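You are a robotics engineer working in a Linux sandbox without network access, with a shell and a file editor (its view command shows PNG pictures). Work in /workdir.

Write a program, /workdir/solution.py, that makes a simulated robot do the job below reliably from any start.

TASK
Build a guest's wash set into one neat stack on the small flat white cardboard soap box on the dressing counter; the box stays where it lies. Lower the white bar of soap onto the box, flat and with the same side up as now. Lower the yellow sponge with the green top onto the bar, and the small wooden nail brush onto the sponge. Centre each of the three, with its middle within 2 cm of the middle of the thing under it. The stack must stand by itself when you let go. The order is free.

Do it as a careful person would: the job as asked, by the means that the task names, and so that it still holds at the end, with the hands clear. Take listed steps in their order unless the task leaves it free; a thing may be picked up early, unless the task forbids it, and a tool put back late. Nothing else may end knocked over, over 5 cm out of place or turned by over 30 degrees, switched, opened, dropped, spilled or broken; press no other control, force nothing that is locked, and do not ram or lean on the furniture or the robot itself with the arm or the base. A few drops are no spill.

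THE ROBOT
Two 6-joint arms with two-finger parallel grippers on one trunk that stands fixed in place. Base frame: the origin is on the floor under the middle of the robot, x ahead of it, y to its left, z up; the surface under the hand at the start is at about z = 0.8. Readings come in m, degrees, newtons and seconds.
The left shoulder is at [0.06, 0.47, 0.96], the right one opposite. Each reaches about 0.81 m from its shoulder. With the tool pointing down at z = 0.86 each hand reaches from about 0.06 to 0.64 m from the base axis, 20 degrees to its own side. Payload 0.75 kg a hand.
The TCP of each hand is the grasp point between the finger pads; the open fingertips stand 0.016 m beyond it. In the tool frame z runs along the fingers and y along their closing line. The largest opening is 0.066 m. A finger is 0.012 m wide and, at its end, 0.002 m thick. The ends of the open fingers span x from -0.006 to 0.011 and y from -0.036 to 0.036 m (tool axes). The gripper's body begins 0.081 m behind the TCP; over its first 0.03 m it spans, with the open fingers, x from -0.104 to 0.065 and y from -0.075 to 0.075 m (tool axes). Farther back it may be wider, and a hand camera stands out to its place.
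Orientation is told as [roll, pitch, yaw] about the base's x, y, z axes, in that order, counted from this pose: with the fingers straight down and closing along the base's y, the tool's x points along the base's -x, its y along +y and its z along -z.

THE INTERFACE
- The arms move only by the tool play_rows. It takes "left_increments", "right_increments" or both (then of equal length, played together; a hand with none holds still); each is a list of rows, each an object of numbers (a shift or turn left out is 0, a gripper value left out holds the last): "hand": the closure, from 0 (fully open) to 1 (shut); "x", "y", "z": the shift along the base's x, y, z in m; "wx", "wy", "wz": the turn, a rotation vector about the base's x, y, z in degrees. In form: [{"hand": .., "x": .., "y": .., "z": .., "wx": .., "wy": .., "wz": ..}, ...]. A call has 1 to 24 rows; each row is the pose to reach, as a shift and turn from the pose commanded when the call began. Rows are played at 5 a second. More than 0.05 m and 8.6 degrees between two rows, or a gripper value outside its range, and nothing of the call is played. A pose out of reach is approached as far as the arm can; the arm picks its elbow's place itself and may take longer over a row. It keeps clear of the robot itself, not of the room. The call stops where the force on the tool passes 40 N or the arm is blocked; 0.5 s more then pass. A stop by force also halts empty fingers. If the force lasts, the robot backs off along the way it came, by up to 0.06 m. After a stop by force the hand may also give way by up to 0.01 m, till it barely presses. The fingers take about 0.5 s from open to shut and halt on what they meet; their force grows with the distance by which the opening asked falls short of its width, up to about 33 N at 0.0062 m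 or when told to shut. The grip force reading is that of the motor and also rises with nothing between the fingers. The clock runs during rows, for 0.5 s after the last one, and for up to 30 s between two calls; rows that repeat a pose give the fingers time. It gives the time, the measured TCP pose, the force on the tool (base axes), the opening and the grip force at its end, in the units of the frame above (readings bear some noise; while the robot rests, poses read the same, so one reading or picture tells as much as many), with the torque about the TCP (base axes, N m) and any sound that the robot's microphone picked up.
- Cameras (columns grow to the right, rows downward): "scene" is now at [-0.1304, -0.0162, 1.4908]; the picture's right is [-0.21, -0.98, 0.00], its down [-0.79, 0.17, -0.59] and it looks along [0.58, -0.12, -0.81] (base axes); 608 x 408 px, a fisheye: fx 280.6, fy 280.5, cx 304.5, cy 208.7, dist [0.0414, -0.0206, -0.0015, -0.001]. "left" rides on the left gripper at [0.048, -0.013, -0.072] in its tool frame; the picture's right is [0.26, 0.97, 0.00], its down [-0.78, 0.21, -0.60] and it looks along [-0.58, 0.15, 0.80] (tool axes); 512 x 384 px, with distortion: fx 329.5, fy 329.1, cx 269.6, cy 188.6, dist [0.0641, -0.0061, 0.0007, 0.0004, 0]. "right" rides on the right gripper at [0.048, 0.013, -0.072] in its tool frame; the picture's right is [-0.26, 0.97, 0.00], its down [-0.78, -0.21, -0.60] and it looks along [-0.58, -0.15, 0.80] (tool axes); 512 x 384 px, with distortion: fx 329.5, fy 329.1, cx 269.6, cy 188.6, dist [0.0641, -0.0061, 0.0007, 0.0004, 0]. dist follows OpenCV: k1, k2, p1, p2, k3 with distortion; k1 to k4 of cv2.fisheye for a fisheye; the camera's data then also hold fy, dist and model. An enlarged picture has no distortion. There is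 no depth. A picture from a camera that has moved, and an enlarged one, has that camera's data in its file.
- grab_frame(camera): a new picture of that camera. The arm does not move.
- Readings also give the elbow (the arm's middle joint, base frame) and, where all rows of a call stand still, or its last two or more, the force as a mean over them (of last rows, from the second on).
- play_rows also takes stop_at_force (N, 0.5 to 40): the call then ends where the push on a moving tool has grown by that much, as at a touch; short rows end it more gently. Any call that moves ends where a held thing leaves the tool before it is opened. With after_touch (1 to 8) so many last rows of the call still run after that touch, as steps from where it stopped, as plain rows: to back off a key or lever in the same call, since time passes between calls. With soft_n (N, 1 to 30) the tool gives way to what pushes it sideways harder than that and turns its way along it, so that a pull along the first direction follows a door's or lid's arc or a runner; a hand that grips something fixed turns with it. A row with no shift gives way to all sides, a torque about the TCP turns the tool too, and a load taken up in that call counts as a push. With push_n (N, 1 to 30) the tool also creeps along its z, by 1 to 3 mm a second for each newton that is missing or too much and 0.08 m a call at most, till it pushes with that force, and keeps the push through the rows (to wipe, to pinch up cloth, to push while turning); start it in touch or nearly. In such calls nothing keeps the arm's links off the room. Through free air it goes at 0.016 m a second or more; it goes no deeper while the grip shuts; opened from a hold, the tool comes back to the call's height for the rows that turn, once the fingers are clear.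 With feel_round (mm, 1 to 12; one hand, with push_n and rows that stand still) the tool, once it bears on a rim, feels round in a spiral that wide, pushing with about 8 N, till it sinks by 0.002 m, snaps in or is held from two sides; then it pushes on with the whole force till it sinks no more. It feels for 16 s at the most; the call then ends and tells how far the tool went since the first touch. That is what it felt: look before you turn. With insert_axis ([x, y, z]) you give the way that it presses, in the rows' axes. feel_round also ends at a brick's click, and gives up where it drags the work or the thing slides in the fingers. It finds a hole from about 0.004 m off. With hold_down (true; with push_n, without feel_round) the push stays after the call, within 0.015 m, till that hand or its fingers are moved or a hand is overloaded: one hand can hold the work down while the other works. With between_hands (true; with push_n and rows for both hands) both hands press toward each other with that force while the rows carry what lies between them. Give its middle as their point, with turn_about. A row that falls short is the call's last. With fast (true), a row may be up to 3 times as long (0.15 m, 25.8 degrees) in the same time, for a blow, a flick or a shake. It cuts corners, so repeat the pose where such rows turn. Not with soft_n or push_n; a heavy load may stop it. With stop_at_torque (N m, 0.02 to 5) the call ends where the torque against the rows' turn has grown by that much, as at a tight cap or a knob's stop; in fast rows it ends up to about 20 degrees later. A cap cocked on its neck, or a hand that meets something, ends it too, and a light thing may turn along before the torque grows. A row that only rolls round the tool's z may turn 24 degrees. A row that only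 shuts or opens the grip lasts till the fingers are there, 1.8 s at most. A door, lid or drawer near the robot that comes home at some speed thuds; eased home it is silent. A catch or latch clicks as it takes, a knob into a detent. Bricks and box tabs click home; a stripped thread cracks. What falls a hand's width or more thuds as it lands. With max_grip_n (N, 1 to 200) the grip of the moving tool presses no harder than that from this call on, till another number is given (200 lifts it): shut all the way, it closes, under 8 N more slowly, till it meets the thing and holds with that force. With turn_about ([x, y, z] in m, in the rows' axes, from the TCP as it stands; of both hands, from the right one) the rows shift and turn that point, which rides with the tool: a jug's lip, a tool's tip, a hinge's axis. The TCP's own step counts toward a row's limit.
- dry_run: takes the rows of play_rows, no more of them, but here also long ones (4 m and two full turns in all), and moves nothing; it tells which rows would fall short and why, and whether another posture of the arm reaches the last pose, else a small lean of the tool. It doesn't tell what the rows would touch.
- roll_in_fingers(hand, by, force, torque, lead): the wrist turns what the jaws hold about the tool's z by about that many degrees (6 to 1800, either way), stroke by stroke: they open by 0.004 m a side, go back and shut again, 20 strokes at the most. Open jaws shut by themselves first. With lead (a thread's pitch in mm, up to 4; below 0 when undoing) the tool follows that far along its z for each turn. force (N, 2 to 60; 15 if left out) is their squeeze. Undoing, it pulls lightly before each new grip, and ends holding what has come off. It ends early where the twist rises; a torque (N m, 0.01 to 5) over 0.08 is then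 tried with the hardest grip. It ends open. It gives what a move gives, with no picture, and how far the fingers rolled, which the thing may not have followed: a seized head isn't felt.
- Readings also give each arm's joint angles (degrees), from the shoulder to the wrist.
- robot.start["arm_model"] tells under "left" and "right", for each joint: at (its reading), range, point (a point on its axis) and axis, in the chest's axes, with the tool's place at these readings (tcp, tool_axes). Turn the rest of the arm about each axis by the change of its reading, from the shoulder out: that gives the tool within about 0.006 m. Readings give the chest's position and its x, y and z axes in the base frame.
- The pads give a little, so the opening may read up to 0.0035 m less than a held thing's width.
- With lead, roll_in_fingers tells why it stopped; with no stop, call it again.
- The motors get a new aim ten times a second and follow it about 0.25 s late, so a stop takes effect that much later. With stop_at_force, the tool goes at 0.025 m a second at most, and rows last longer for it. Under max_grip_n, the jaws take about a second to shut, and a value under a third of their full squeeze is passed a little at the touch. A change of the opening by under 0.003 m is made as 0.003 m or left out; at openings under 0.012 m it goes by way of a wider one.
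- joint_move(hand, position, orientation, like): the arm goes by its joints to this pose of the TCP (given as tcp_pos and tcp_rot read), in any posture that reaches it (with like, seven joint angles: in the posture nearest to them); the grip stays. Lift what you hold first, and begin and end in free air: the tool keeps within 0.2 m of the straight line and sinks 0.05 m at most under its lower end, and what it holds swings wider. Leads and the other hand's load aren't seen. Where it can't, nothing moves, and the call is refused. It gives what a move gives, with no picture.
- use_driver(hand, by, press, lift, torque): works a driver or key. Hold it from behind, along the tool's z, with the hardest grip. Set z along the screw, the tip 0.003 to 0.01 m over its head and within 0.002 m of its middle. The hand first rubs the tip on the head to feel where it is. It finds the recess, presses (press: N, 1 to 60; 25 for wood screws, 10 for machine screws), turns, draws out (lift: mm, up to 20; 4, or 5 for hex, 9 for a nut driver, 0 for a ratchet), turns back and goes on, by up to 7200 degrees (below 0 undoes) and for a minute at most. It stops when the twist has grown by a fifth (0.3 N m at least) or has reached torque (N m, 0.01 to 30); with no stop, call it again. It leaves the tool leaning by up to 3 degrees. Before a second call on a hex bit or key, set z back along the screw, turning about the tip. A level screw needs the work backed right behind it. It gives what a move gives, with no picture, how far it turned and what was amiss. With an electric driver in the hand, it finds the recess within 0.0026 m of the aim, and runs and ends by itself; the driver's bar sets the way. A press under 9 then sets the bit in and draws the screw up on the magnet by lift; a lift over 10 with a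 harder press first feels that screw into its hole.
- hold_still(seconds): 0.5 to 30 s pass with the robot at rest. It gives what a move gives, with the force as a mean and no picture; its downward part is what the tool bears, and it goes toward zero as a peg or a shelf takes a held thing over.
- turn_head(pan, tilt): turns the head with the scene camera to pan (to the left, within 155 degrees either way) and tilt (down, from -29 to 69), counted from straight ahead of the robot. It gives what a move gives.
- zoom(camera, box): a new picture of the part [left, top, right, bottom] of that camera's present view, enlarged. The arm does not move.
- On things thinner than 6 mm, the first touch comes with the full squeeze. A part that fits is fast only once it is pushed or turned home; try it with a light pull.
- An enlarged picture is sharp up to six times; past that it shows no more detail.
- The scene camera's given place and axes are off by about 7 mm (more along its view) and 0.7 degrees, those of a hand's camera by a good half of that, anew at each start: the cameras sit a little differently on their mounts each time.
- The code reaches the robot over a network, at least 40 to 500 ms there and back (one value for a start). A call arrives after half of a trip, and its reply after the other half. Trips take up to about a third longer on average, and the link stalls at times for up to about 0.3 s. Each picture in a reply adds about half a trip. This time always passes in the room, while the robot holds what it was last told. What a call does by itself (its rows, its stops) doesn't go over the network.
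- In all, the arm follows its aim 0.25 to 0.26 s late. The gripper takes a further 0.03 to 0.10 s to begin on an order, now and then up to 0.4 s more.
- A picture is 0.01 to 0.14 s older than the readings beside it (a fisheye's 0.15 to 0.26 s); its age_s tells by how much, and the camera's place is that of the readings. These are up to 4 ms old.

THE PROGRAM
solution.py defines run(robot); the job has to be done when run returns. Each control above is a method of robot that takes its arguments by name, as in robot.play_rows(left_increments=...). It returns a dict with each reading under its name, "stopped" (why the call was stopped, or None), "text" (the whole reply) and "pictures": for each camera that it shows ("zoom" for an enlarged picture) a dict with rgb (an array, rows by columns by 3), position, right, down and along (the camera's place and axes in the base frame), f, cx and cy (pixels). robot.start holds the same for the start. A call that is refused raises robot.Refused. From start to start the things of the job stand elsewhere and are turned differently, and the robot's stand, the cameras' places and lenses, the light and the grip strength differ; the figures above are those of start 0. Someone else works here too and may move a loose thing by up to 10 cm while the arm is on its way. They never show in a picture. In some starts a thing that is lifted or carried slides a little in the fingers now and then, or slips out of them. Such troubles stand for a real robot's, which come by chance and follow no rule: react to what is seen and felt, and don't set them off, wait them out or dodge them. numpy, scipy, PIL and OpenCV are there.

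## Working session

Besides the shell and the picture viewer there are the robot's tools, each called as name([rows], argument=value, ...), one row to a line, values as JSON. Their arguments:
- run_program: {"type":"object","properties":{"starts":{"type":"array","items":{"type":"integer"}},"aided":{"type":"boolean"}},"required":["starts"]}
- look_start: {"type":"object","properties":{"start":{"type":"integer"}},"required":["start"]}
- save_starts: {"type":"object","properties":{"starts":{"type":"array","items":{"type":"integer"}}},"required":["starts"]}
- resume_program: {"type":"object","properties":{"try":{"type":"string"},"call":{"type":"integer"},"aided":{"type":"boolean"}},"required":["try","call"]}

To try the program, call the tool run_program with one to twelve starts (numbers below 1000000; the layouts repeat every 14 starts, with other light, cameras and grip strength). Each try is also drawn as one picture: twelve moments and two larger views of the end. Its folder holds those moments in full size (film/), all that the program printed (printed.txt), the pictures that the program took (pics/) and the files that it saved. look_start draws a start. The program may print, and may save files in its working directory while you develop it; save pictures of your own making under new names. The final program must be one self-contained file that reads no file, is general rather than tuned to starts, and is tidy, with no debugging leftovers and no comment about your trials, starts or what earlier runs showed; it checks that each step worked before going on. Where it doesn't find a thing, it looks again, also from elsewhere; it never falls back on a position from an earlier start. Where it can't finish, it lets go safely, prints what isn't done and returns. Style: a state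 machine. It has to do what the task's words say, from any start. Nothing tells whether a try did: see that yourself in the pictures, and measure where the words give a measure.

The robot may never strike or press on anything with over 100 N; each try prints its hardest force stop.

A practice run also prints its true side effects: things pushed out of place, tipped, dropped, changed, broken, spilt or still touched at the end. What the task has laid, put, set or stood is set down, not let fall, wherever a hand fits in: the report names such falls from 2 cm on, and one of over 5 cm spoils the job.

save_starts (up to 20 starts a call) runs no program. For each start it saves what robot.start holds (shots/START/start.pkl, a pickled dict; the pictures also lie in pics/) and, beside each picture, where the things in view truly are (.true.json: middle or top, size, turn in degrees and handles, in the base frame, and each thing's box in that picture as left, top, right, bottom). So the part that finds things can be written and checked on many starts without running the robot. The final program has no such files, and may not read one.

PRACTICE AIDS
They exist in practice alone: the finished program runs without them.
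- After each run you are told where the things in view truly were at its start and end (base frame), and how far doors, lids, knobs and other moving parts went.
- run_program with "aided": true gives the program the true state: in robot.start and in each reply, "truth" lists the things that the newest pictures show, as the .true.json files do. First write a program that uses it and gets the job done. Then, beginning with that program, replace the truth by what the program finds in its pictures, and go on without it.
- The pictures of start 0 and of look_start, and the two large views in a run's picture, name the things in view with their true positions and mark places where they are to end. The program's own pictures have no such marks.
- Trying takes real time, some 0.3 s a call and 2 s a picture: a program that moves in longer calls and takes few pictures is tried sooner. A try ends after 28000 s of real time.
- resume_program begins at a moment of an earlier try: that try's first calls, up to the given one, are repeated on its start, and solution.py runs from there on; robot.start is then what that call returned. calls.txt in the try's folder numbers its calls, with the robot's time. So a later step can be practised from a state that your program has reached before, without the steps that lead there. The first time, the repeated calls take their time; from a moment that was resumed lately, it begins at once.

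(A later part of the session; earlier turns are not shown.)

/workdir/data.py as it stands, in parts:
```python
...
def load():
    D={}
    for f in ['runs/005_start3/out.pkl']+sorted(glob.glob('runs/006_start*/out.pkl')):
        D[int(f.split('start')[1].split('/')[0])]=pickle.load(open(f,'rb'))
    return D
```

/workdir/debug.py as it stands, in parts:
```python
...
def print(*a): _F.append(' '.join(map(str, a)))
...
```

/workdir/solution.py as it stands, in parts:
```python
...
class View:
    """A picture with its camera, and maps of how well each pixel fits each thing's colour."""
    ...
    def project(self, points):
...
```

run_program(starts=[56,57,58,59,60,61,62,63,64,65])

```text
start 56: the program ran to its end; ended at 293 s after 234 calls; force stops 0; side effects: none; picture: runs/026_start56/film.png
truly, at the start (base frame, m): bar of soap middle [0.478, 0.004, 0.815], turned 0.0 degrees; soap box middle [0.483, 0.173, 0.817], turned -104.0 degrees; sponge middle [0.364, 0.212, 0.816]; nail brush middle [0.344, 0.008, 0.817], turned 0.0 degrees; silver bangle middle [0.585, -0.135, 0.806], turned -90.0 degrees; powder brush middle [0.65, 0.39, 0.873], turned -90.0 degrees; gold ring middle [0.62, -0.02, 0.807], turned -90.0 degrees; trinket dish middle [0.62, -0.02, 0.809], turned -90.0 degrees; wide counter drawer middle [0.491, -0.19, 0.685], slid to 0.0 (shut 0.0, open 0.41); comb middle [0.64, -0.265, 0.802], turned -52.0 degrees; top middle drawer middle [0.492, 0.28, 0.667], slid to 0.0 (shut 0.0, open 0.41); plum hair dryer middle [0.687, 0.227, 0.833], turned -90.0 degrees
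truly, at the end (base frame, m): bar of soap middle [0.483, 0.172, 0.849], turned -104.0 degrees; soap box middle [0.483, 0.173, 0.817], turned -104.0 degrees; sponge middle [0.479, 0.174, 0.88]; nail brush middle [0.487, 0.173, 0.912], turned -105.0 degrees; lid middle [0.625, -0.425, 0.848], turned -80.0 degrees; powder brush middle [0.65, 0.39, 0.873], turned -90.0 degrees; body butter jar middle [0.625, -0.425, 0.825], turned -80.0 degrees; pink hair roller middle [0.62, -0.55, 0.834], turned -90.0 degrees; pink hair roller middle [0.605, -0.615, 0.834], turned -90.0 degrees; toothbrush head middle [0.714, -0.395, 0.992], turned -90.0 degrees; toothbrush button middle [0.7, -0.395, 0.904], slid to -0.0 (shut 0.0, open 0.002); top middle drawer middle [0.492, 0.28, 0.667], slid to 0.0 (shut 0.0, open 0.41); comb middle [0.64, -0.265, 0.802], turned -52.0 degrees; electric toothbrush middle [0.715, -0.395, 0.884], turned -90.0 degrees
truly, parts that move: wide counter drawer slides from 0 (shut) to 410 (open) mm: 0 at the start, 0 to 0 on the way, 0 at the end; top middle drawer slides from 0 (shut) to 410 (open) mm: 0 at the start, 0 to 0 on the way, 0 at the end; toothbrush button slides from 0 (shut) to 2 (open) mm: -0 at the start, -0 to -0 on the way, -0 at the end; dryer switch slides from 0 (shut) to 14 (open) mm: -0 at the start, -0 to -0 on the way, -0 at the end; cleaner start key slides from 0 (shut) to 2 (open) mm: -0 at the start, -0 to -0 on the way, -0 at the end; jewelry cleaner lid turns from 0 (shut) to 104 (open) degrees: -0 at the start, -0 to -0 on the way, -0 at the end
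The stack stands.

start 57: the program ran to its end; ended at 377 s after 283 calls; force stops 0; side effects: none; picture: runs/026_start57/film.png
truly, at the start (base frame, m): bar of soap middle [0.402, -0.04, 0.815], turned 0.0 degrees; soap box middle [0.489, 0.145, 0.817], turned 80.0 degrees; sponge middle [0.32, 0.25, 0.816]; nail brush middle [0.435, -0.107, 0.817], turned 0.0 degrees; silver bangle middle [0.585, -0.135, 0.806], turned -90.0 degrees; dryer switch middle [0.652, 0.171, 0.847], slid to -0.0 (shut 0.0, open 0.014); powder brush middle [0.65, 0.39, 0.873], turned -90.0 degrees; gold ring middle [0.62, -0.02, 0.807], turned -90.0 degrees; trinket dish middle [0.62, -0.02, 0.809], turned -90.0 degrees; wide counter drawer middle [0.491, -0.19, 0.685], slid to 0.0 (shut 0.0, open 0.41); top middle drawer middle [0.492, 0.28, 0.667], slid to 0.0 (shut 0.0, open 0.41)
truly, at the end (base frame, m): bar of soap middle [0.488, 0.145, 0.849], turned -100.0 degrees; soap box middle [0.489, 0.145, 0.817], turned 80.0 degrees; sponge middle [0.489, 0.145, 0.88]; nail brush middle [0.497, 0.144, 0.912], turned 80.0 degrees; lid middle [0.625, -0.425, 0.848], turned -80.0 degrees; powder brush middle [0.65, 0.39, 0.873], turned -90.0 degrees; body butter jar middle [0.625, -0.425, 0.825], turned -80.0 degrees; pink hair roller middle [0.62, -0.55, 0.834], turned -90.0 degrees; pink hair roller middle [0.605, -0.615, 0.834], turned -90.0 degrees; toothbrush head middle [0.714, -0.395, 0.992], turned -90.0 degrees; top middle drawer middle [0.492, 0.28, 0.667], slid to 0.0 (shut 0.0, open 0.41); comb middle [0.64, -0.265, 0.802], turned -52.0 degrees
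truly, parts that move: dryer switch slides from 0 (shut) to 14 (open) mm: -0 at the start, -0 to -0 on the way, -0 at the end; wide counter drawer slides from 0 (shut) to 410 (open) mm: 0 at the start, 0 to 0 on the way, 0 at the end; top middle drawer slides from 0 (shut) to 410 (open) mm: 0 at the start, 0 to 0 on the way, 0 at the end; cleaner start key slides from 0 (shut) to 2 (open) mm: -0 at the start, -0 to -0 on the way, -0 at the end; jewelry cleaner lid turns from 0 (shut) to 104 (open) degrees: -0 at the start, -0 to -0 on the way, -0 at the end; second middle drawer slides from 0 (shut) to 410 (open) mm: 0 at the start, 0 to 0 on the way, 0 at the end
The stack stands.

start 58: the program ran to its end; ended at 590 s after 441 calls; force stops 0; side effects: none; picture: runs/026_start58/film.png
truly, at the start (base frame, m): bar of soap middle [0.404, -0.082, 0.815], turned 0.0 degrees; soap box middle [0.486, 0.136, 0.817], turned 104.0 degrees; sponge middle [0.326, 0.235, 0.816]; nail brush middle [0.416, -0.015, 0.817], turned 0.0 degrees; silver bangle middle [0.585, -0.135, 0.806], turned -90.0 degrees; dryer switch middle [0.652, 0.171, 0.847], slid to -0.0 (shut 0.0, open 0.014); gold ring middle [0.62, -0.02, 0.807], turned -90.0 degrees; trinket dish middle [0.62, -0.02, 0.809], turned -90.0 degrees; wide counter drawer middle [0.491, -0.19, 0.685], slid to 0.0 (shut 0.0, open 0.41); powder brush middle [0.65, 0.39, 0.873], turned -90.0 degrees
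truly, at the end (base frame, m): bar of soap middle [0.488, 0.136, 0.849], turned -76.0 degrees; soap box middle [0.486, 0.136, 0.817], turned 104.0 degrees; sponge middle [0.49, 0.137, 0.88]; nail brush middle [0.494, 0.141, 0.912], turned -74.0 degrees; lid middle [0.625, -0.425, 0.848], turned -80.0 degrees; powder brush middle [0.65, 0.39, 0.873], turned -90.0 degrees; body butter jar middle [0.625, -0.425, 0.825], turned -80.0 degrees; pink hair roller middle [0.62, -0.55, 0.834], turned -90.0 degrees; pink hair roller middle [0.605, -0.615, 0.834], turned -90.0 degrees; toothbrush head middle [0.714, -0.395, 0.992], turned -90.0 degrees; top middle drawer middle [0.492, 0.28, 0.667], slid to 0.0 (shut 0.0, open 0.41); comb middle [0.64, -0.265, 0.802], turned -52.0 degrees
truly, parts that move: dryer switch slides from 0 (shut) to 14 (open) mm: -0 at the start, -0 to -0 on the way, -0 at the end; wide counter drawer slides from 0 (shut) to 410 (open) mm: 0 at the start, 0 to 0 on the way, 0 at the end; top middle drawer slides from 0 (shut) to 410 (open) mm: 0 at the start, 0 to 0 on the way, 0 at the end; toothbrush button slides from 0 (shut) to 2 (open) mm: -0 at the start, -0 to -0 on the way, -0 at the end; cleaner start key slides from 0 (shut) to 2 (open) mm: -0 at the start, -0 to -0 on the way, -0 at the end; second middle drawer slides from 0 (shut) to 410 (open) mm: 0 at the start, 0 to 0 on the way, 0 at the end
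APPROACH: the soap has moved
CARRY: the right hand fell short
CARRY: the right hand fell short
GRASP: the sponge slides in the fingers
The stack stands.

start 59: the program ran to its end; ended at 512 s after 386 calls; force stops 0; side effects: none; picture: runs/026_start59/film.png
truly, at the start (base frame, m): bar of soap middle [0.497, -0.085, 0.815], turned 0.0 degrees; soap box middle [0.433, 0.138, 0.817], turned -76.0 degrees; sponge middle [0.404, 0.03, 0.816]; nail brush middle [0.363, -0.12, 0.817], turned 0.0 degrees; silver bangle middle [0.585, -0.185, 0.806], turned -90.0 degrees; gold ring middle [0.62, -0.07, 0.807], turned -90.0 degrees; trinket dish middle [0.62, -0.07, 0.809], turned -90.0 degrees; wide counter drawer middle [0.491, -0.24, 0.685], slid to 0.0 (shut 0.0, open 0.41); dryer switch middle [0.652, 0.121, 0.847], slid to -0.0 (shut 0.0, open 0.014); comb middle [0.64, -0.315, 0.802], turned -52.0 degrees; powder brush middle [0.65, 0.34, 0.873], turned -90.0 degrees; top middle drawer middle [0.492, 0.23, 0.667], slid to 0.0 (shut 0.0, open 0.41)
truly, at the end (base frame, m): bar of soap middle [0.434, 0.138, 0.849], turned -76.0 degrees; soap box middle [0.433, 0.138, 0.817], turned -76.0 degrees; sponge middle [0.433, 0.142, 0.879]; nail brush middle [0.429, 0.143, 0.912], turned 105.0 degrees; lid middle [0.625, -0.475, 0.848], turned -80.0 degrees; powder brush middle [0.65, 0.34, 0.873], turned -90.0 degrees; body butter jar middle [0.625, -0.475, 0.825], turned -80.0 degrees; toothbrush head middle [0.714, -0.445, 0.992], turned -90.0 degrees; pink hair roller middle [0.62, -0.6, 0.834], turned -90.0 degrees; comb middle [0.64, -0.315, 0.802], turned -52.0 degrees; silver bangle middle [0.585, -0.185, 0.806], turned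 -90.0 degrees; wide counter drawer middle [0.491, -0.24, 0.685], slid to 0.0 (shut 0.0, open 0.41); electric toothbrush middle [0.715, -0.445, 0.884], turned -90.0 degrees
truly, parts that move: wide counter drawer slides from 0 (shut) to 410 (open) mm: 0 at the start, 0 to 0 on the way, 0 at the end; dryer switch slides from 0 (shut) to 14 (open) mm: -0 at the start, -0 to -0 on the way, -0 at the end; top middle drawer slides from 0 (shut) to 410 (open) mm: 0 at the start, 0 to 0 on the way, 0 at the end; cleaner start key slides from 0 (shut) to 2 (open) mm: -0 at the start, -0 to -0 on the way, -0 at the end; jewelry cleaner lid turns from 0 (shut) to 104 (open) degrees: -0 at the start, -0 to -0 on the way, -0 at the end; second middle drawer slides from 0 (shut) to 410 (open) mm: 0 at the start, 0 to 0 on the way, 0 at the end
The stack stands.

start 60: the program ran to its end; ended at 856 s after 625 calls; force stops 0; side effects: none; picture: runs/026_start60/film.png
truly, at the start (base frame, m): bar of soap middle [0.518, 0.018, 0.815], turned 0.0 degrees; soap box middle [0.507, 0.116, 0.817], turned 149.0 degrees; sponge middle [0.467, 0.239, 0.816]; nail brush middle [0.416, -0.106, 0.817], turned 0.0 degrees; pink hair roller middle [0.655, -0.615, 0.834], turned -90.0 degrees; top right drawer middle [0.542, -0.65, 0.668], slid to 0.0 (shut 0.0, open 0.41); pink hair roller middle [0.67, -0.55, 0.834], turned -90.0 degrees; hand mirror middle [0.692, -0.75, 0.806], turned -48.0 degrees; lid middle [0.675, -0.425, 0.848], turned -80.0 degrees; body butter jar middle [0.675, -0.425, 0.825], turned -80.0 degrees
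truly, at the end (base frame, m): bar of soap middle [0.507, 0.118, 0.849], turned -20.0 degrees; soap box middle [0.507, 0.116, 0.817], turned 149.0 degrees; sponge middle [0.509, 0.12, 0.88]; nail brush middle [0.51, 0.128, 0.912], turned 155.0 degrees; lid middle [0.675, -0.425, 0.848], turned -80.0 degrees; powder brush middle [0.7, 0.39, 0.873], turned -90.0 degrees; body butter jar middle [0.675, -0.425, 0.825], turned -80.0 degrees; pink hair roller middle [0.67, -0.55, 0.834], turned -90.0 degrees; pink hair roller middle [0.655, -0.615, 0.834], turned -90.0 degrees
truly, parts that move: top right drawer slides from 0 (shut) to 410 (open) mm: 0 at the start, 0 to 0 on the way, 0 at the end; top middle drawer slides from 0 (shut) to 410 (open) mm: 0 at the start, 0 to 0 on the way, 0 at the end; dryer switch slides from 0 (shut) to 14 (open) mm: -0 at the start, -0 to -0 on the way, -0 at the end; wide counter drawer slides from 0 (shut) to 410 (open) mm: 0 at the start, 0 to 0 on the way, 0 at the end; cleaner start key slides from 0 (shut) to 2 (open) mm: -0 at the start, -0 to -0 on the way, -0 at the end; jewelry cleaner lid turns from 0 (shut) to 104 (open) degrees: -0 at the start, -0 to -0 on the way, -0 at the end; second middle drawer slides from 0 (shut) to 410 (open) mm: 0 at the start, 0 to 0 on the way, 0 at the end; toothbrush button slides from 0 (shut) to 2 (open) mm: -0 at the start, -0 to -0 on the way, -0 at the end
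CARRY: the sponge has swung in the fingers
GRASP: the sponge slides in the fingers
CARRY: the sponge has swung in the fingers
CARRY: the sponge has swung in the fingers
The stack stands.

start 61: the program ran to its end; ended at 937 s after 604 calls; force stops 0; side effects: none; picture: runs/026_start61/film.png
truly, at the start (base frame, m): bar of soap middle [0.437, -0.055, 0.815], turned 0.0 degrees; soap box middle [0.497, 0.147, 0.817], turned 102.0 degrees; sponge middle [0.361, 0.099, 0.816]; nail brush middle [0.368, 0.029, 0.817], turned 0.0 degrees; silver bangle middle [0.585, -0.135, 0.806], turned -90.0 degrees; dryer switch middle [0.652, 0.171, 0.847], slid to -0.0 (shut 0.0, open 0.014); gold ring middle [0.62, -0.02, 0.807], turned -90.0 degrees; trinket dish middle [0.62, -0.02, 0.809], turned -90.0 degrees
truly, at the end (base frame, m): bar of soap middle [0.502, 0.141, 0.849], turned -78.0 degrees; soap box middle [0.497, 0.147, 0.817], turned 102.0 degrees; sponge middle [0.5, 0.146, 0.879]; nail brush middle [0.5, 0.146, 0.912], turned -74.0 degrees; lid middle [0.625, -0.425, 0.848], turned -80.0 degrees; powder brush middle [0.65, 0.39, 0.873], turned -90.0 degrees; body butter jar middle [0.625, -0.425, 0.825], turned -80.0 degrees; pink hair roller middle [0.62, -0.55, 0.834], turned -90.0 degrees; pink hair roller middle [0.605, -0.615, 0.834], turned -90.0 degrees; toothbrush head middle [0.714, -0.395, 0.992], turned -90.0 degrees; comb middle [0.64, -0.265, 0.802], turned -52.0 degrees; electric toothbrush middle [0.715, -0.395, 0.884], turned -90.0 degrees; top middle drawer middle [0.492, 0.28, 0.667], slid to 0.0 (shut 0.0, open 0.41)
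truly, parts that move: dryer switch slides from 0 (shut) to 14 (open) mm: -0 at the start, -0 to -0 on the way, -0 at the end; top middle drawer slides from 0 (shut) to 410 (open) mm: 0 at the start, 0 to 0 on the way, 0 at the end; toothbrush button slides from 0 (shut) to 2 (open) mm: -0 at the start, -0 to -0 on the way, -0 at the end; wide counter drawer slides from 0 (shut) to 410 (open) mm: 0 at the start, 0 to 0 on the way, 0 at the end; cleaner start key slides from 0 (shut) to 2 (open) mm: -0 at the start, -0 to -0 on the way, -0 at the end; jewelry cleaner lid turns from 0 (shut) to 104 (open) degrees: -0 at the start, -0 to -0 on the way, -0 at the end; second middle drawer slides from 0 (shut) to 410 (open) mm: 0 at the start, 0 to 0 on the way, 0 at the end
CARRY: a move was stopped: stopped in row 4 (left hand): the held thing left the tool; the commanded pose is now the measured one
GRASP: the sponge slides in the fingers
CARRY: the sponge has swung in the fingers
AIM: the soap has moved
APPROACH: the brush has moved
The stack stands.

start 62: the program ran to its end; ended at 538 s after 374 calls; force stops 0; side effects: none; picture: runs/026_start62/film.png
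truly, at the start (base frame, m): bar of soap middle [0.448, -0.116, 0.815], turned 0.0 degrees; soap box middle [0.478, 0.097, 0.817], turned 5.0 degrees; sponge middle [0.358, 0.15, 0.816]; nail brush middle [0.34, -0.056, 0.817], turned 0.0 degrees; silver bangle middle [0.585, -0.135, 0.806], turned -90.0 degrees; gold ring middle [0.62, -0.02, 0.807], turned -90.0 degrees; trinket dish middle [0.62, -0.02, 0.809], turned -90.0 degrees; wide counter drawer middle [0.491, -0.19, 0.685], slid to 0.0 (shut 0.0, open 0.41); comb middle [0.64, -0.265, 0.802], turned -52.0 degrees; dryer switch middle [0.652, 0.171, 0.847], slid to -0.0 (shut 0.0, open 0.014); powder brush middle [0.65, 0.39, 0.873], turned -90.0 degrees
truly, at the end (base frame, m): bar of soap middle [0.479, 0.095, 0.849], turned -175.0 degrees; soap box middle [0.478, 0.097, 0.817], turned 5.0 degrees; sponge middle [0.473, 0.099, 0.88]; nail brush middle [0.471, 0.098, 0.913], turned 3.0 degrees; lid middle [0.625, -0.425, 0.848], turned -80.0 degrees; powder brush middle [0.65, 0.39, 0.873], turned -90.0 degrees; body butter jar middle [0.625, -0.425, 0.825], turned -80.0 degrees; pink hair roller middle [0.62, -0.55, 0.834], turned -90.0 degrees; toothbrush head middle [0.714, -0.395, 0.992], turned -90.0 degrees; pink hair roller middle [0.605, -0.615, 0.834], turned -90.0 degrees; toothbrush button middle [0.7, -0.395, 0.904], slid to -0.0 (shut 0.0, open 0.002); top middle drawer middle [0.492, 0.28, 0.667], slid to 0.0 (shut 0.0, open 0.41); comb middle [0.64, -0.265, 0.802], turned -52.0 degrees
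truly, parts that move: wide counter drawer slides from 0 (shut) to 410 (open) mm: 0 at the start, 0 to 0 on the way, 0 at the end; dryer switch slides from 0 (shut) to 14 (open) mm: -0 at the start, -0 to -0 on the way, -0 at the end; top middle drawer slides from 0 (shut) to 410 (open) mm: 0 at the start, 0 to 0 on the way, 0 at the end; toothbrush button slides from 0 (shut) to 2 (open) mm: -0 at the start, -0 to -0 on the way, -0 at the end; cleaner start key slides from 0 (shut) to 2 (open) mm: -0 at the start, -0 to -0 on the way, -0 at the end; jewelry cleaner lid turns from 0 (shut) to 104 (open) degrees: -0 at the start, -0 to -0 on the way, -0 at the end
APPROACH: the soap has moved
CARRY: a move was stopped: stopped in row 6 (right hand): the held thing left the tool; the commanded pose is now the measured one
The stack stands.

start 63: the program ran to its end; ended at 313 s after 226 calls; force stops 0; side effects: none; picture: runs/026_start63/film.png
truly, at the start (base frame, m): bar of soap middle [0.498, 0.005, 0.815], turned 0.0 degrees; soap box middle [0.416, 0.115, 0.817], turned 166.0 degrees; sponge middle [0.429, 0.208, 0.816]; nail brush middle [0.321, 0.028, 0.817], turned 0.0 degrees; powder brush middle [0.65, 0.39, 0.873], turned -90.0 degrees; dryer switch middle [0.652, 0.171, 0.847], slid to -0.0 (shut 0.0, open 0.014); silver bangle middle [0.585, -0.135, 0.806], turned -90.0 degrees; top middle drawer middle [0.492, 0.28, 0.667], slid to 0.0 (shut 0.0, open 0.41); gold ring middle [0.62, -0.02, 0.807], turned -90.0 degrees; trinket dish middle [0.62, -0.02, 0.809], turned -90.0 degrees; wide counter drawer middle [0.491, -0.19, 0.685], slid to 0.0 (shut 0.0, open 0.41)
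truly, at the end (base frame, m): bar of soap middle [0.418, 0.116, 0.849], turned -14.0 degrees; soap box middle [0.416, 0.115, 0.817], turned 166.0 degrees; sponge middle [0.416, 0.124, 0.879]; nail brush middle [0.412, 0.126, 0.912], turned -17.0 degrees; lid middle [0.625, -0.425, 0.848], turned -80.0 degrees; powder brush middle [0.65, 0.39, 0.873], turned -90.0 degrees; body butter jar middle [0.625, -0.425, 0.825], turned -80.0 degrees; pink hair roller middle [0.62, -0.55, 0.834], turned -90.0 degrees; pink hair roller middle [0.605, -0.615, 0.834], turned -90.0 degrees; toothbrush head middle [0.714, -0.395, 0.992], turned -90.0 degrees; toothbrush button middle [0.7, -0.395, 0.904], slid to -0.0 (shut 0.0, open 0.002); top middle drawer middle [0.492, 0.28, 0.667], slid to 0.0 (shut 0.0, open 0.41); comb middle [0.64, -0.265, 0.802], turned -52.0 degrees; electric toothbrush middle [0.715, -0.395, 0.884], turned -90.0 degrees
truly, parts that move: dryer switch slides from 0 (shut) to 14 (open) mm: -0 at the start, -0 to -0 on the way, -0 at the end; top middle drawer slides from 0 (shut) to 410 (open) mm: 0 at the start, 0 to 0 on the way, 0 at the end; wide counter drawer slides from 0 (shut) to 410 (open) mm: 0 at the start, 0 to 0 on the way, 0 at the end; toothbrush button slides from 0 (shut) to 2 (open) mm: -0 at the start, -0 to -0 on the way, -0 at the end; cleaner start key slides from 0 (shut) to 2 (open) mm: -0 at the start, -0 to -0 on the way, -0 at the end; jewelry cleaner lid turns from 0 (shut) to 104 (open) degrees: -0 at the start, -0 to -0 on the way, -0 at the end; second middle drawer slides from 0 (shut) to 410 (open) mm: 0 at the start, 0 to 0 on the way, 0 at the end
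The stack stands.

start 64: the program ran to its end; ended at 656 s after 440 calls; force stops 0; side effects: none; picture: runs/026_start64/film.png
truly, at the start (base frame, m): bar of soap middle [0.493, -0.02, 0.815], turned 0.0 degrees; soap box middle [0.5, 0.11, 0.817], turned -90.0 degrees; sponge middle [0.409, 0.195, 0.816]; nail brush middle [0.331, -0.007, 0.817], turned 0.0 degrees; pink hair roller middle [0.605, -0.615, 0.834], turned -90.0 degrees; dryer switch middle [0.652, 0.171, 0.847], slid to -0.0 (shut 0.0, open 0.014); pink hair roller middle [0.62, -0.55, 0.834], turned -90.0 degrees; powder brush middle [0.65, 0.39, 0.873], turned -90.0 degrees; top middle drawer middle [0.492, 0.28, 0.667], slid to 0.0 (shut 0.0, open 0.41); top right drawer middle [0.492, -0.65, 0.668], slid to 0.0 (shut 0.0, open 0.41); hand mirror middle [0.642, -0.75, 0.806], turned -48.0 degrees; lid middle [0.625, -0.425, 0.848], turned -80.0 degrees; trinket dish middle [0.62, -0.02, 0.809], turned -90.0 degrees; roller heater switch middle [0.735, -0.674, 0.862], slid to 0.0 (shut 0.0, open 0.018); plum hair dryer middle [0.687, 0.227, 0.833], turned -90.0 degrees; body butter jar middle [0.625, -0.425, 0.825], turned -80.0 degrees
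truly, at the end (base frame, m): bar of soap middle [0.498, 0.102, 0.849], turned 91.0 degrees; soap box middle [0.5, 0.11, 0.817], turned -90.0 degrees; sponge middle [0.492, 0.103, 0.879]; nail brush middle [0.499, 0.103, 0.913], turned -101.0 degrees; lid middle [0.625, -0.425, 0.848], turned -80.0 degrees; powder brush middle [0.65, 0.39, 0.873], turned -90.0 degrees; body butter jar middle [0.625, -0.425, 0.825], turned -80.0 degrees; pink hair roller middle [0.62, -0.55, 0.834], turned -90.0 degrees; pink hair roller middle [0.605, -0.615, 0.834], turned -90.0 degrees; toothbrush head middle [0.714, -0.395, 0.992], turned -90.0 degrees; top middle drawer middle [0.492, 0.28, 0.667], slid to 0.0 (shut 0.0, open 0.41); comb middle [0.64, -0.265, 0.802], turned -52.0 degrees; electric toothbrush middle [0.715, -0.395, 0.884], turned -90.0 degrees
truly, parts that move: dryer switch slides from 0 (shut) to 14 (open) mm: -0 at the start, -0 to -0 on the way, -0 at the end; top middle drawer slides from 0 (shut) to 410 (open) mm: 0 at the start, 0 to 0 on the way, 0 at the end; top right drawer slides from 0 (shut) to 410 (open) mm: 0 at the start, 0 to 0 on the way, 0 at the end; roller heater switch slides from 0 (shut) to 18 (open) mm: 0 at the start, 0 to 0 on the way, 0 at the end; toothbrush button slides from 0 (shut) to 2 (open) mm: -0 at the start, -0 to -0 on the way, -0 at the end; wide counter drawer slides from 0 (shut) to 410 (open) mm: 0 at the start, 0 to 0 on the way, 0 at the end; cleaner start key slides from 0 (shut) to 2 (open) mm: -0 at the start, -0 to -0 on the way, -0 at the end; jewelry cleaner lid turns from 0 (shut) to 104 (open) degrees: -0 at the start, -0 to -0 on the way, -0 at the end
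GRASP: the sponge slides in the fingers
GRASP: the sponge slides in the fingers
The stack stands.

start 65: the program ran to its end; ended at 301 s after 226 calls; force stops 0; side effects: none; picture: runs/026_start65/film.png
truly, at the start (base frame, m): bar of soap middle [0.486, -0.106, 0.815], turned 0.0 degrees; soap box middle [0.412, 0.07, 0.817], turned -169.0 degrees; sponge middle [0.39, 0.291, 0.816]; nail brush middle [0.361, 0.175, 0.817], turned 0.0 degrees; silver bangle middle [0.585, -0.085, 0.806], turned -90.0 degrees; gold ring middle [0.62, 0.03, 0.807], turned -90.0 degrees; trinket dish middle [0.62, 0.03, 0.809], turned -90.0 degrees; wide counter drawer middle [0.491, -0.14, 0.685], slid to 0.0 (shut 0.0, open 0.41); comb middle [0.64, -0.215, 0.802], turned -52.0 degrees; dryer switch middle [0.652, 0.221, 0.847], slid to -0.0 (shut 0.0, open 0.014); powder brush middle [0.65, 0.44, 0.873], turned -90.0 degrees
truly, at the end (base frame, m): bar of soap middle [0.411, 0.072, 0.849], turned 11.0 degrees; soap box middle [0.412, 0.07, 0.817], turned -169.0 degrees; sponge middle [0.409, 0.08, 0.879]; nail brush middle [0.41, 0.079, 0.912], turned 21.0 degrees; lid middle [0.625, -0.375, 0.848], turned -80.0 degrees; powder brush middle [0.65, 0.44, 0.873], turned -90.0 degrees; pink hair roller middle [0.62, -0.5, 0.834], turned -90.0 degrees; pink hair roller middle [0.605, -0.565, 0.834], turned -90.0 degrees; body butter jar middle [0.625, -0.375, 0.825], turned -80.0 degrees; top middle drawer middle [0.492, 0.33, 0.667], slid to 0.0 (shut 0.0, open 0.41); toothbrush head middle [0.714, -0.345, 0.992], turned -90.0 degrees; toothbrush button middle [0.7, -0.345, 0.904], slid to -0.0 (shut 0.0, open 0.002); dryer switch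 middle [0.652, 0.221, 0.847], slid to -0.0 (shut 0.0, open 0.014)
truly, parts that move: wide counter drawer slides from 0 (shut) to 410 (open) mm: 0 at the start, 0 to 0 on the way, 0 at the end; dryer switch slides from 0 (shut) to 14 (open) mm: -0 at the start, -0 to -0 on the way, -0 at the end; top middle drawer slides from 0 (shut) to 410 (open) mm: 0 at the start, 0 to 0 on the way, 0 at the end; toothbrush button slides from 0 (shut) to 2 (open) mm: -0 at the start, -0 to -0 on the way, -0 at the end; cleaner start key slides from 0 (shut) to 2 (open) mm: -0 at the start, -0 to -0 on the way, -0 at the end; jewelry cleaner lid turns from 0 (shut) to 104 (open) degrees: -0 at the start, -0 to -0 on the way, -0 at the end; second middle drawer slides from 0 (shut) to 410 (open) mm: 0 at the start, 0 to 0 on the way, 0 at the end
The stack stands.
```

```bash
cd /workdir && ls runs/026_start60 runs/026_start60/film; python -c "
from PIL import Image
import glob
for f in sorted(glob.glob('runs/026_start60/film/*')): print(f, Image.open(f).size)
"
```

```text
runs/026_start60:
calls.txt
film
film.png
pics
printed.txt
solution.py

runs/026_start60/film:
00_0s.png
01_41s.png
02_66s.png
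03_99s.png
04_143s.png
05_205s.png
06_260s.png
07_365s.png
08_508s.png
09_675s.png
10_760s.png
11_856s.png
runs/026_start60/film/00_0s.png (640, 400)
runs/026_start60/film/01_41s.png (640, 400)
runs/026_start60/film/02_66s.png (640, 400)
runs/026_start60/film/03_99s.png (640, 400)
runs/026_start60/film/04_143s.png (640, 400)
runs/026_start60/film/05_205s.png (640, 400)
runs/026_start60/film/06_260s.png (640, 400)
runs/026_start60/film/07_365s.png (640, 400)
runs/026_start60/film/08_508s.png (640, 400)
runs/026_start60/film/09_675s.png (640, 400)
runs/026_start60/film/10_760s.png (640, 400)
runs/026_start60/film/11_856s.png (640, 400)
```

View /workdir/runs/026_start61/film.png

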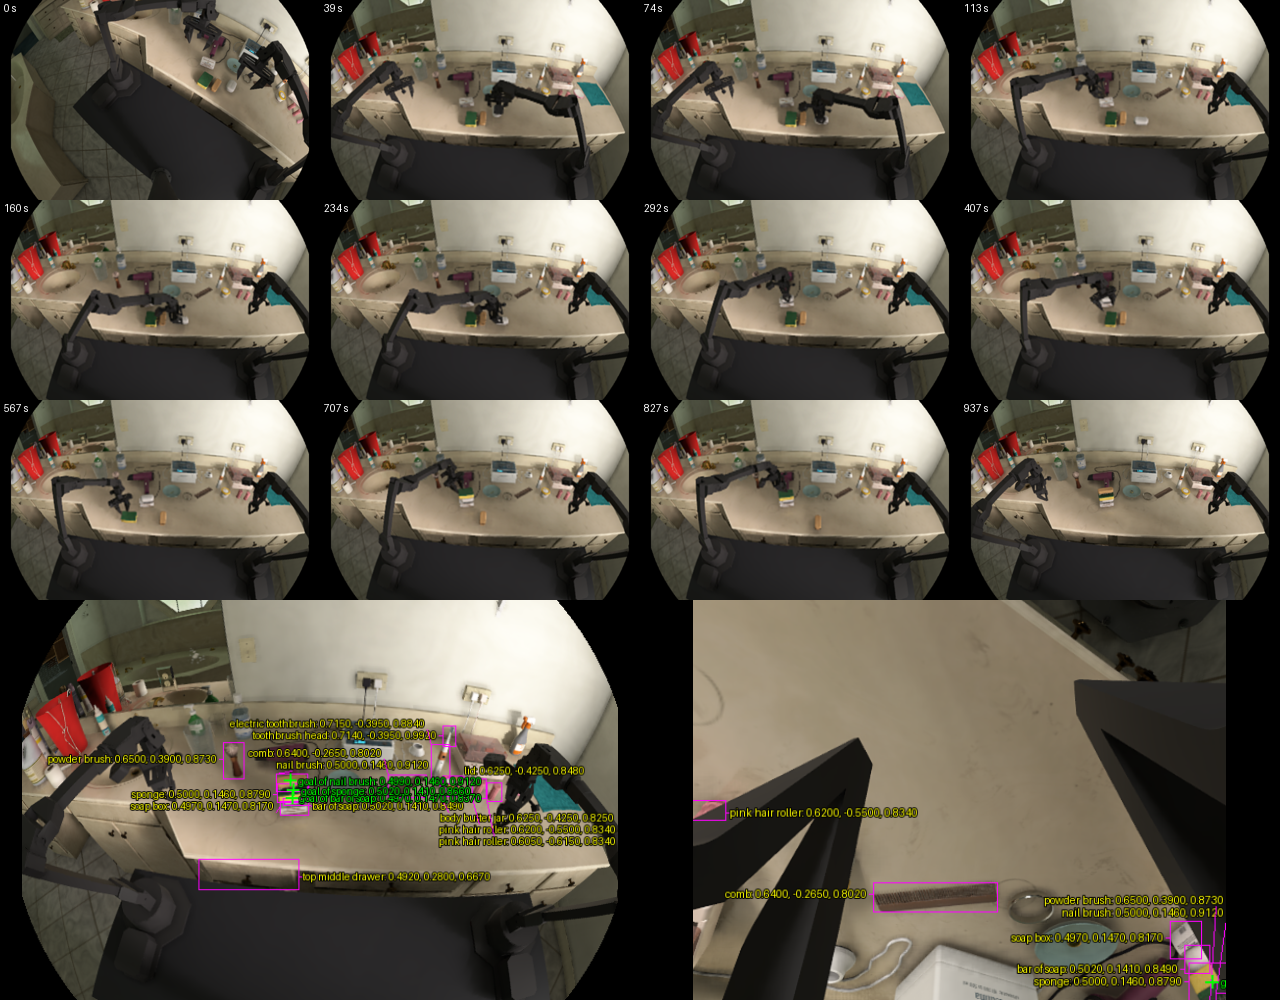

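```bash
cd /workdir && ls runs/026_start60/pics | tail -4; cat > t_end.py <<'E'
import sys,glob,json,numpy as np,cv2
from PIL import Image, ImageDraw
import solution as S
tiles=[]
for r in sorted(sum([glob.glob(f'runs/{p}_*') for p in sys.argv[1:]],[])):
    f=sorted(glob.glob(r+'/pics/*zoom*.png'))[-1]
    im=np.array(Image.open(f).convert('RGB'))
    d=json.load(open(f[:-4]+'.json')); d['rgb']=im
    v=S.View(d); m=cv2.blur(v.maps['yellow'],(25,25)); y,x=np.unravel_index(m.argmax(),m.shape)
    t=Image.fromarray(im).crop((x-80,y-80,x+80,y+100)).resize((320,360),Image.LANCZOS)
    ImageDraw.Draw(t).text((4,4),r[9:],fill=(255,0,0)); tiles.append(t)
W=5 if len(tiles)<=10 else 6; o=Image.new('RGB',(320*W,360*((len(tiles)+W-1)//W)))
for i,t in enumerate(tiles): o.paste(t,(320*(i%W),360*(i//W)))
o.save('v/ends.png')
E
python t_end.py 026
```

```text
652_left.json
652_left.png
678_zoom.json
678_zoom.png
```

View /workdir/v/ends.png

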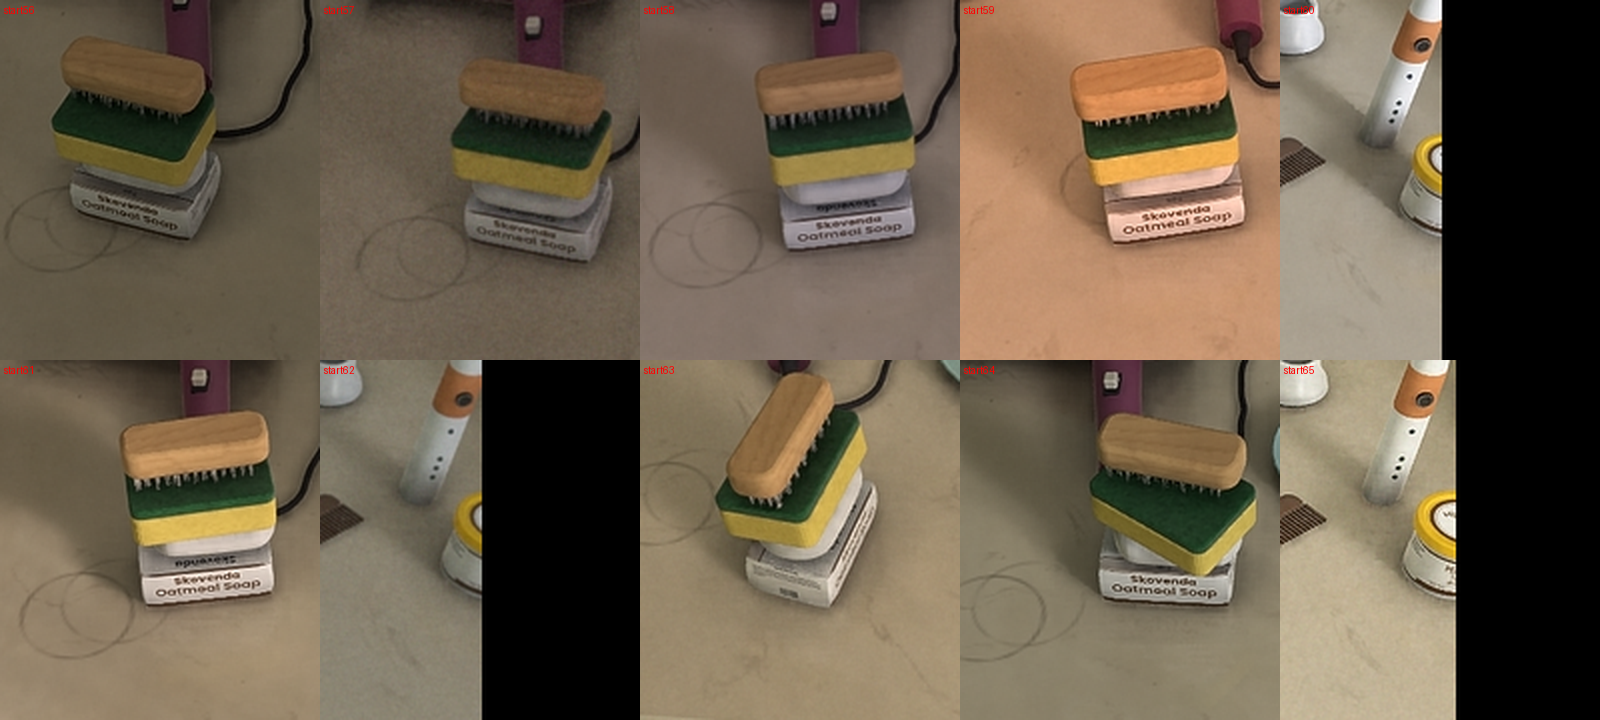

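```bash
cd /workdir && sed -i "s/m=cv2.blur(v.maps\['yellow'\],(25,25))/m=cv2.blur(v.maps['yellow'],(45,45))*cv2.blur(v.maps['green'],(45,45))/" t_end.py && python t_end.py 026
```

```text
(no output)
```

View /workdir/v/ends.png

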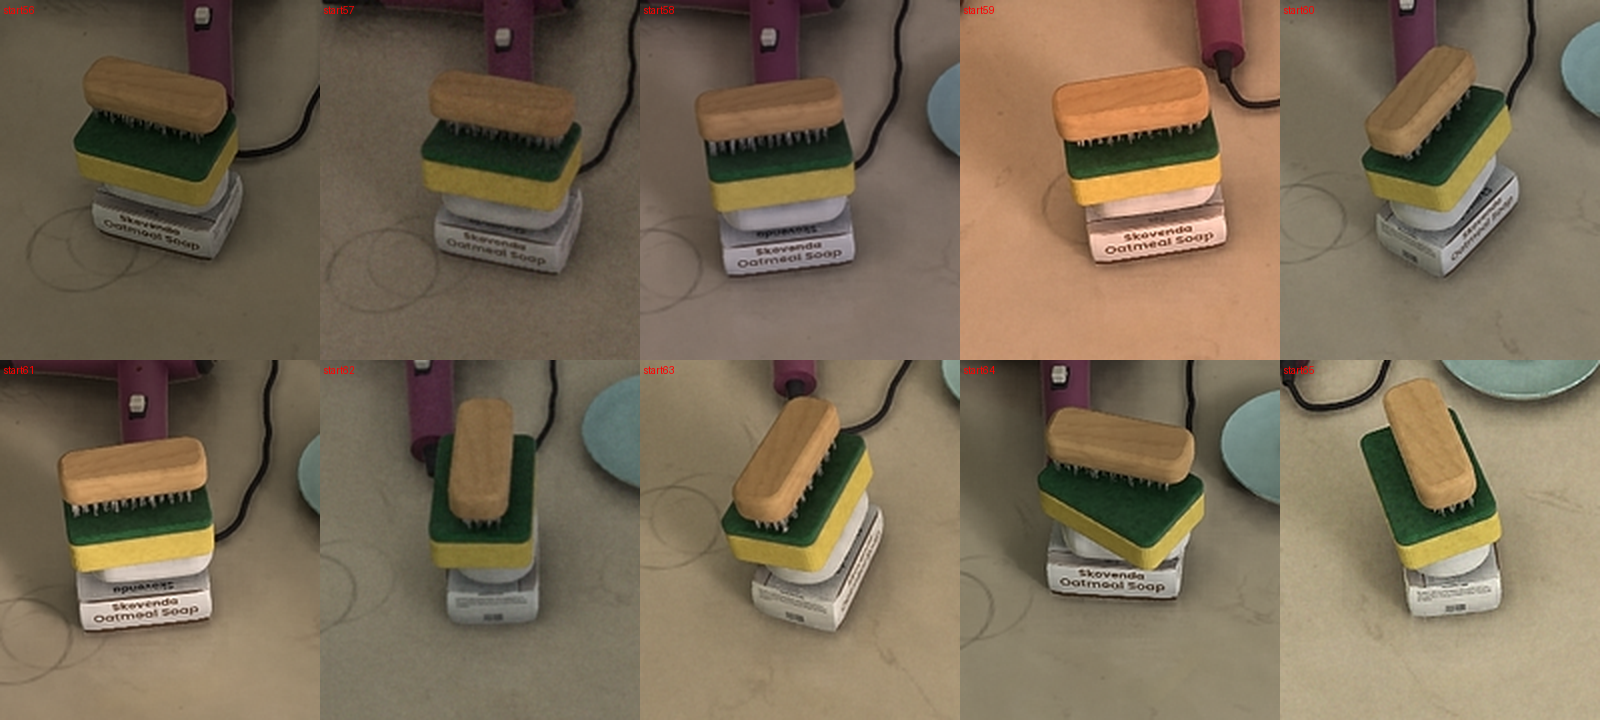

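```bash
cd /workdir && cat > t_face.py <<'E'
import sys,glob,json,numpy as np,cv2
from PIL import Image, ImageDraw
import solution as S
BOX={56:(483,173),57:(489,145),58:(486,136),59:(433,138),60:(507,116),61:(497,147),62:(478,97),63:(416,115),64:(500,110),65:(412,70)}
tiles=[]
for r in sorted(sum([glob.glob(f'runs/{p}_*') for p in sys.argv[1:]],[])):
    n=int(r.split('start')[1]); b=np.array([*BOX[n],864])/1e3; best=None
    for f in sorted(glob.glob(r+'/pics/*left.png')):
        d=json.load(open(f[:-4]+'.json'))
        dist=np.linalg.norm(np.array(d['position'])-b)
        if not 0.09<dist<0.15: continue
        d['rgb']=np.array(Image.open(f).convert('RGB')); v=S.View(d); x,y=v.project(b)
        if not(40<x<470 and 30<y<350): continue
        sl=np.s_[max(int(y)-60,0):int(y)+60,max(int(x)-60,0):int(x)+60]
        if v.maps['sponge'][sl].mean()<0.01 and v.maps['dark'][sl].mean()<0.3: best=(f,d['rgb'],x,y)
    f,im,x,y=best
    t=Image.fromarray(im).crop((x-130,y-130,x+130,y+130)).resize((320,320),Image.LANCZOS)
    ImageDraw.Draw(t).text((4,4),r[9:]+' '+f[-12:],fill=(255,0,0)); tiles.append(t)
W=5; o=Image.new('RGB',(320*W,320*((len(tiles)+W-1)//W)))
for i,t in enumerate(tiles): o.paste(t,(320*(i%W),320*(i//W)))
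o.save('v/face.png')
E
python t_face.py 026
```

```text
Traceback (most recent call last):
  File "/workdir/t_face.py", line 16, in <module>
    f,im,x,y=best
    ^^^^^^^^
TypeError: cannot unpack non-iterable NoneType object
```

View /workdir/v/face.png

```text
The path /workdir/v/face.png does not exist. Please provide a valid path.
```

```bash
cd /workdir && sed -i "s/0.09<dist<0.15/0.09<dist<0.22/; s/mean()<0.01 and v.maps\['dark'\]\[sl\].mean()<0.3/mean()<0.03 and v.maps['dark'][sl].mean()<0.5/" t_face.py && python t_face.py 026
```

```text
(no output)
```

View /workdir/v/face.png

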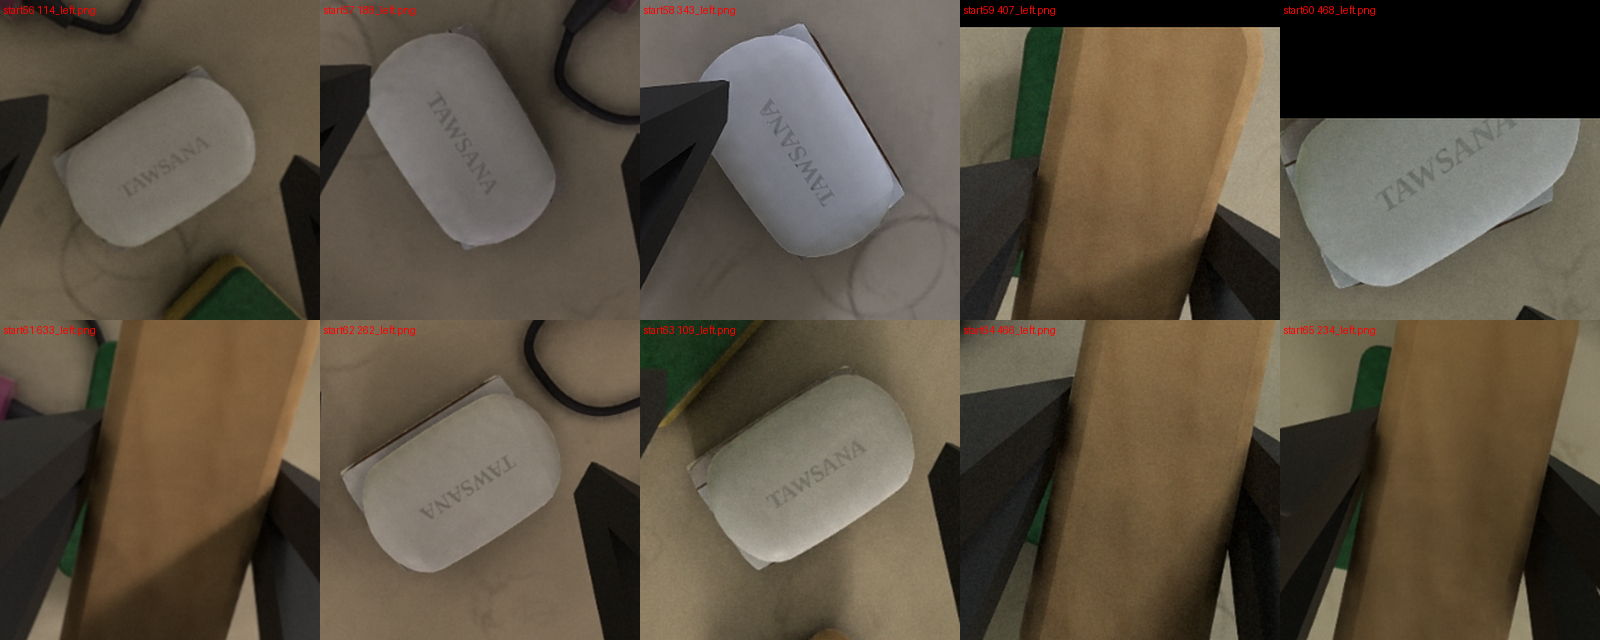

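```bash
cd /workdir && sed -i "s/and v.maps\['dark'\]\[sl\].mean()<0.5/and v.maps['dark'][sl].mean()<0.5 and v.maps['wood'][sl].mean()<0.1/" t_face.py && python t_face.py 026
```

```text
(no output)
```

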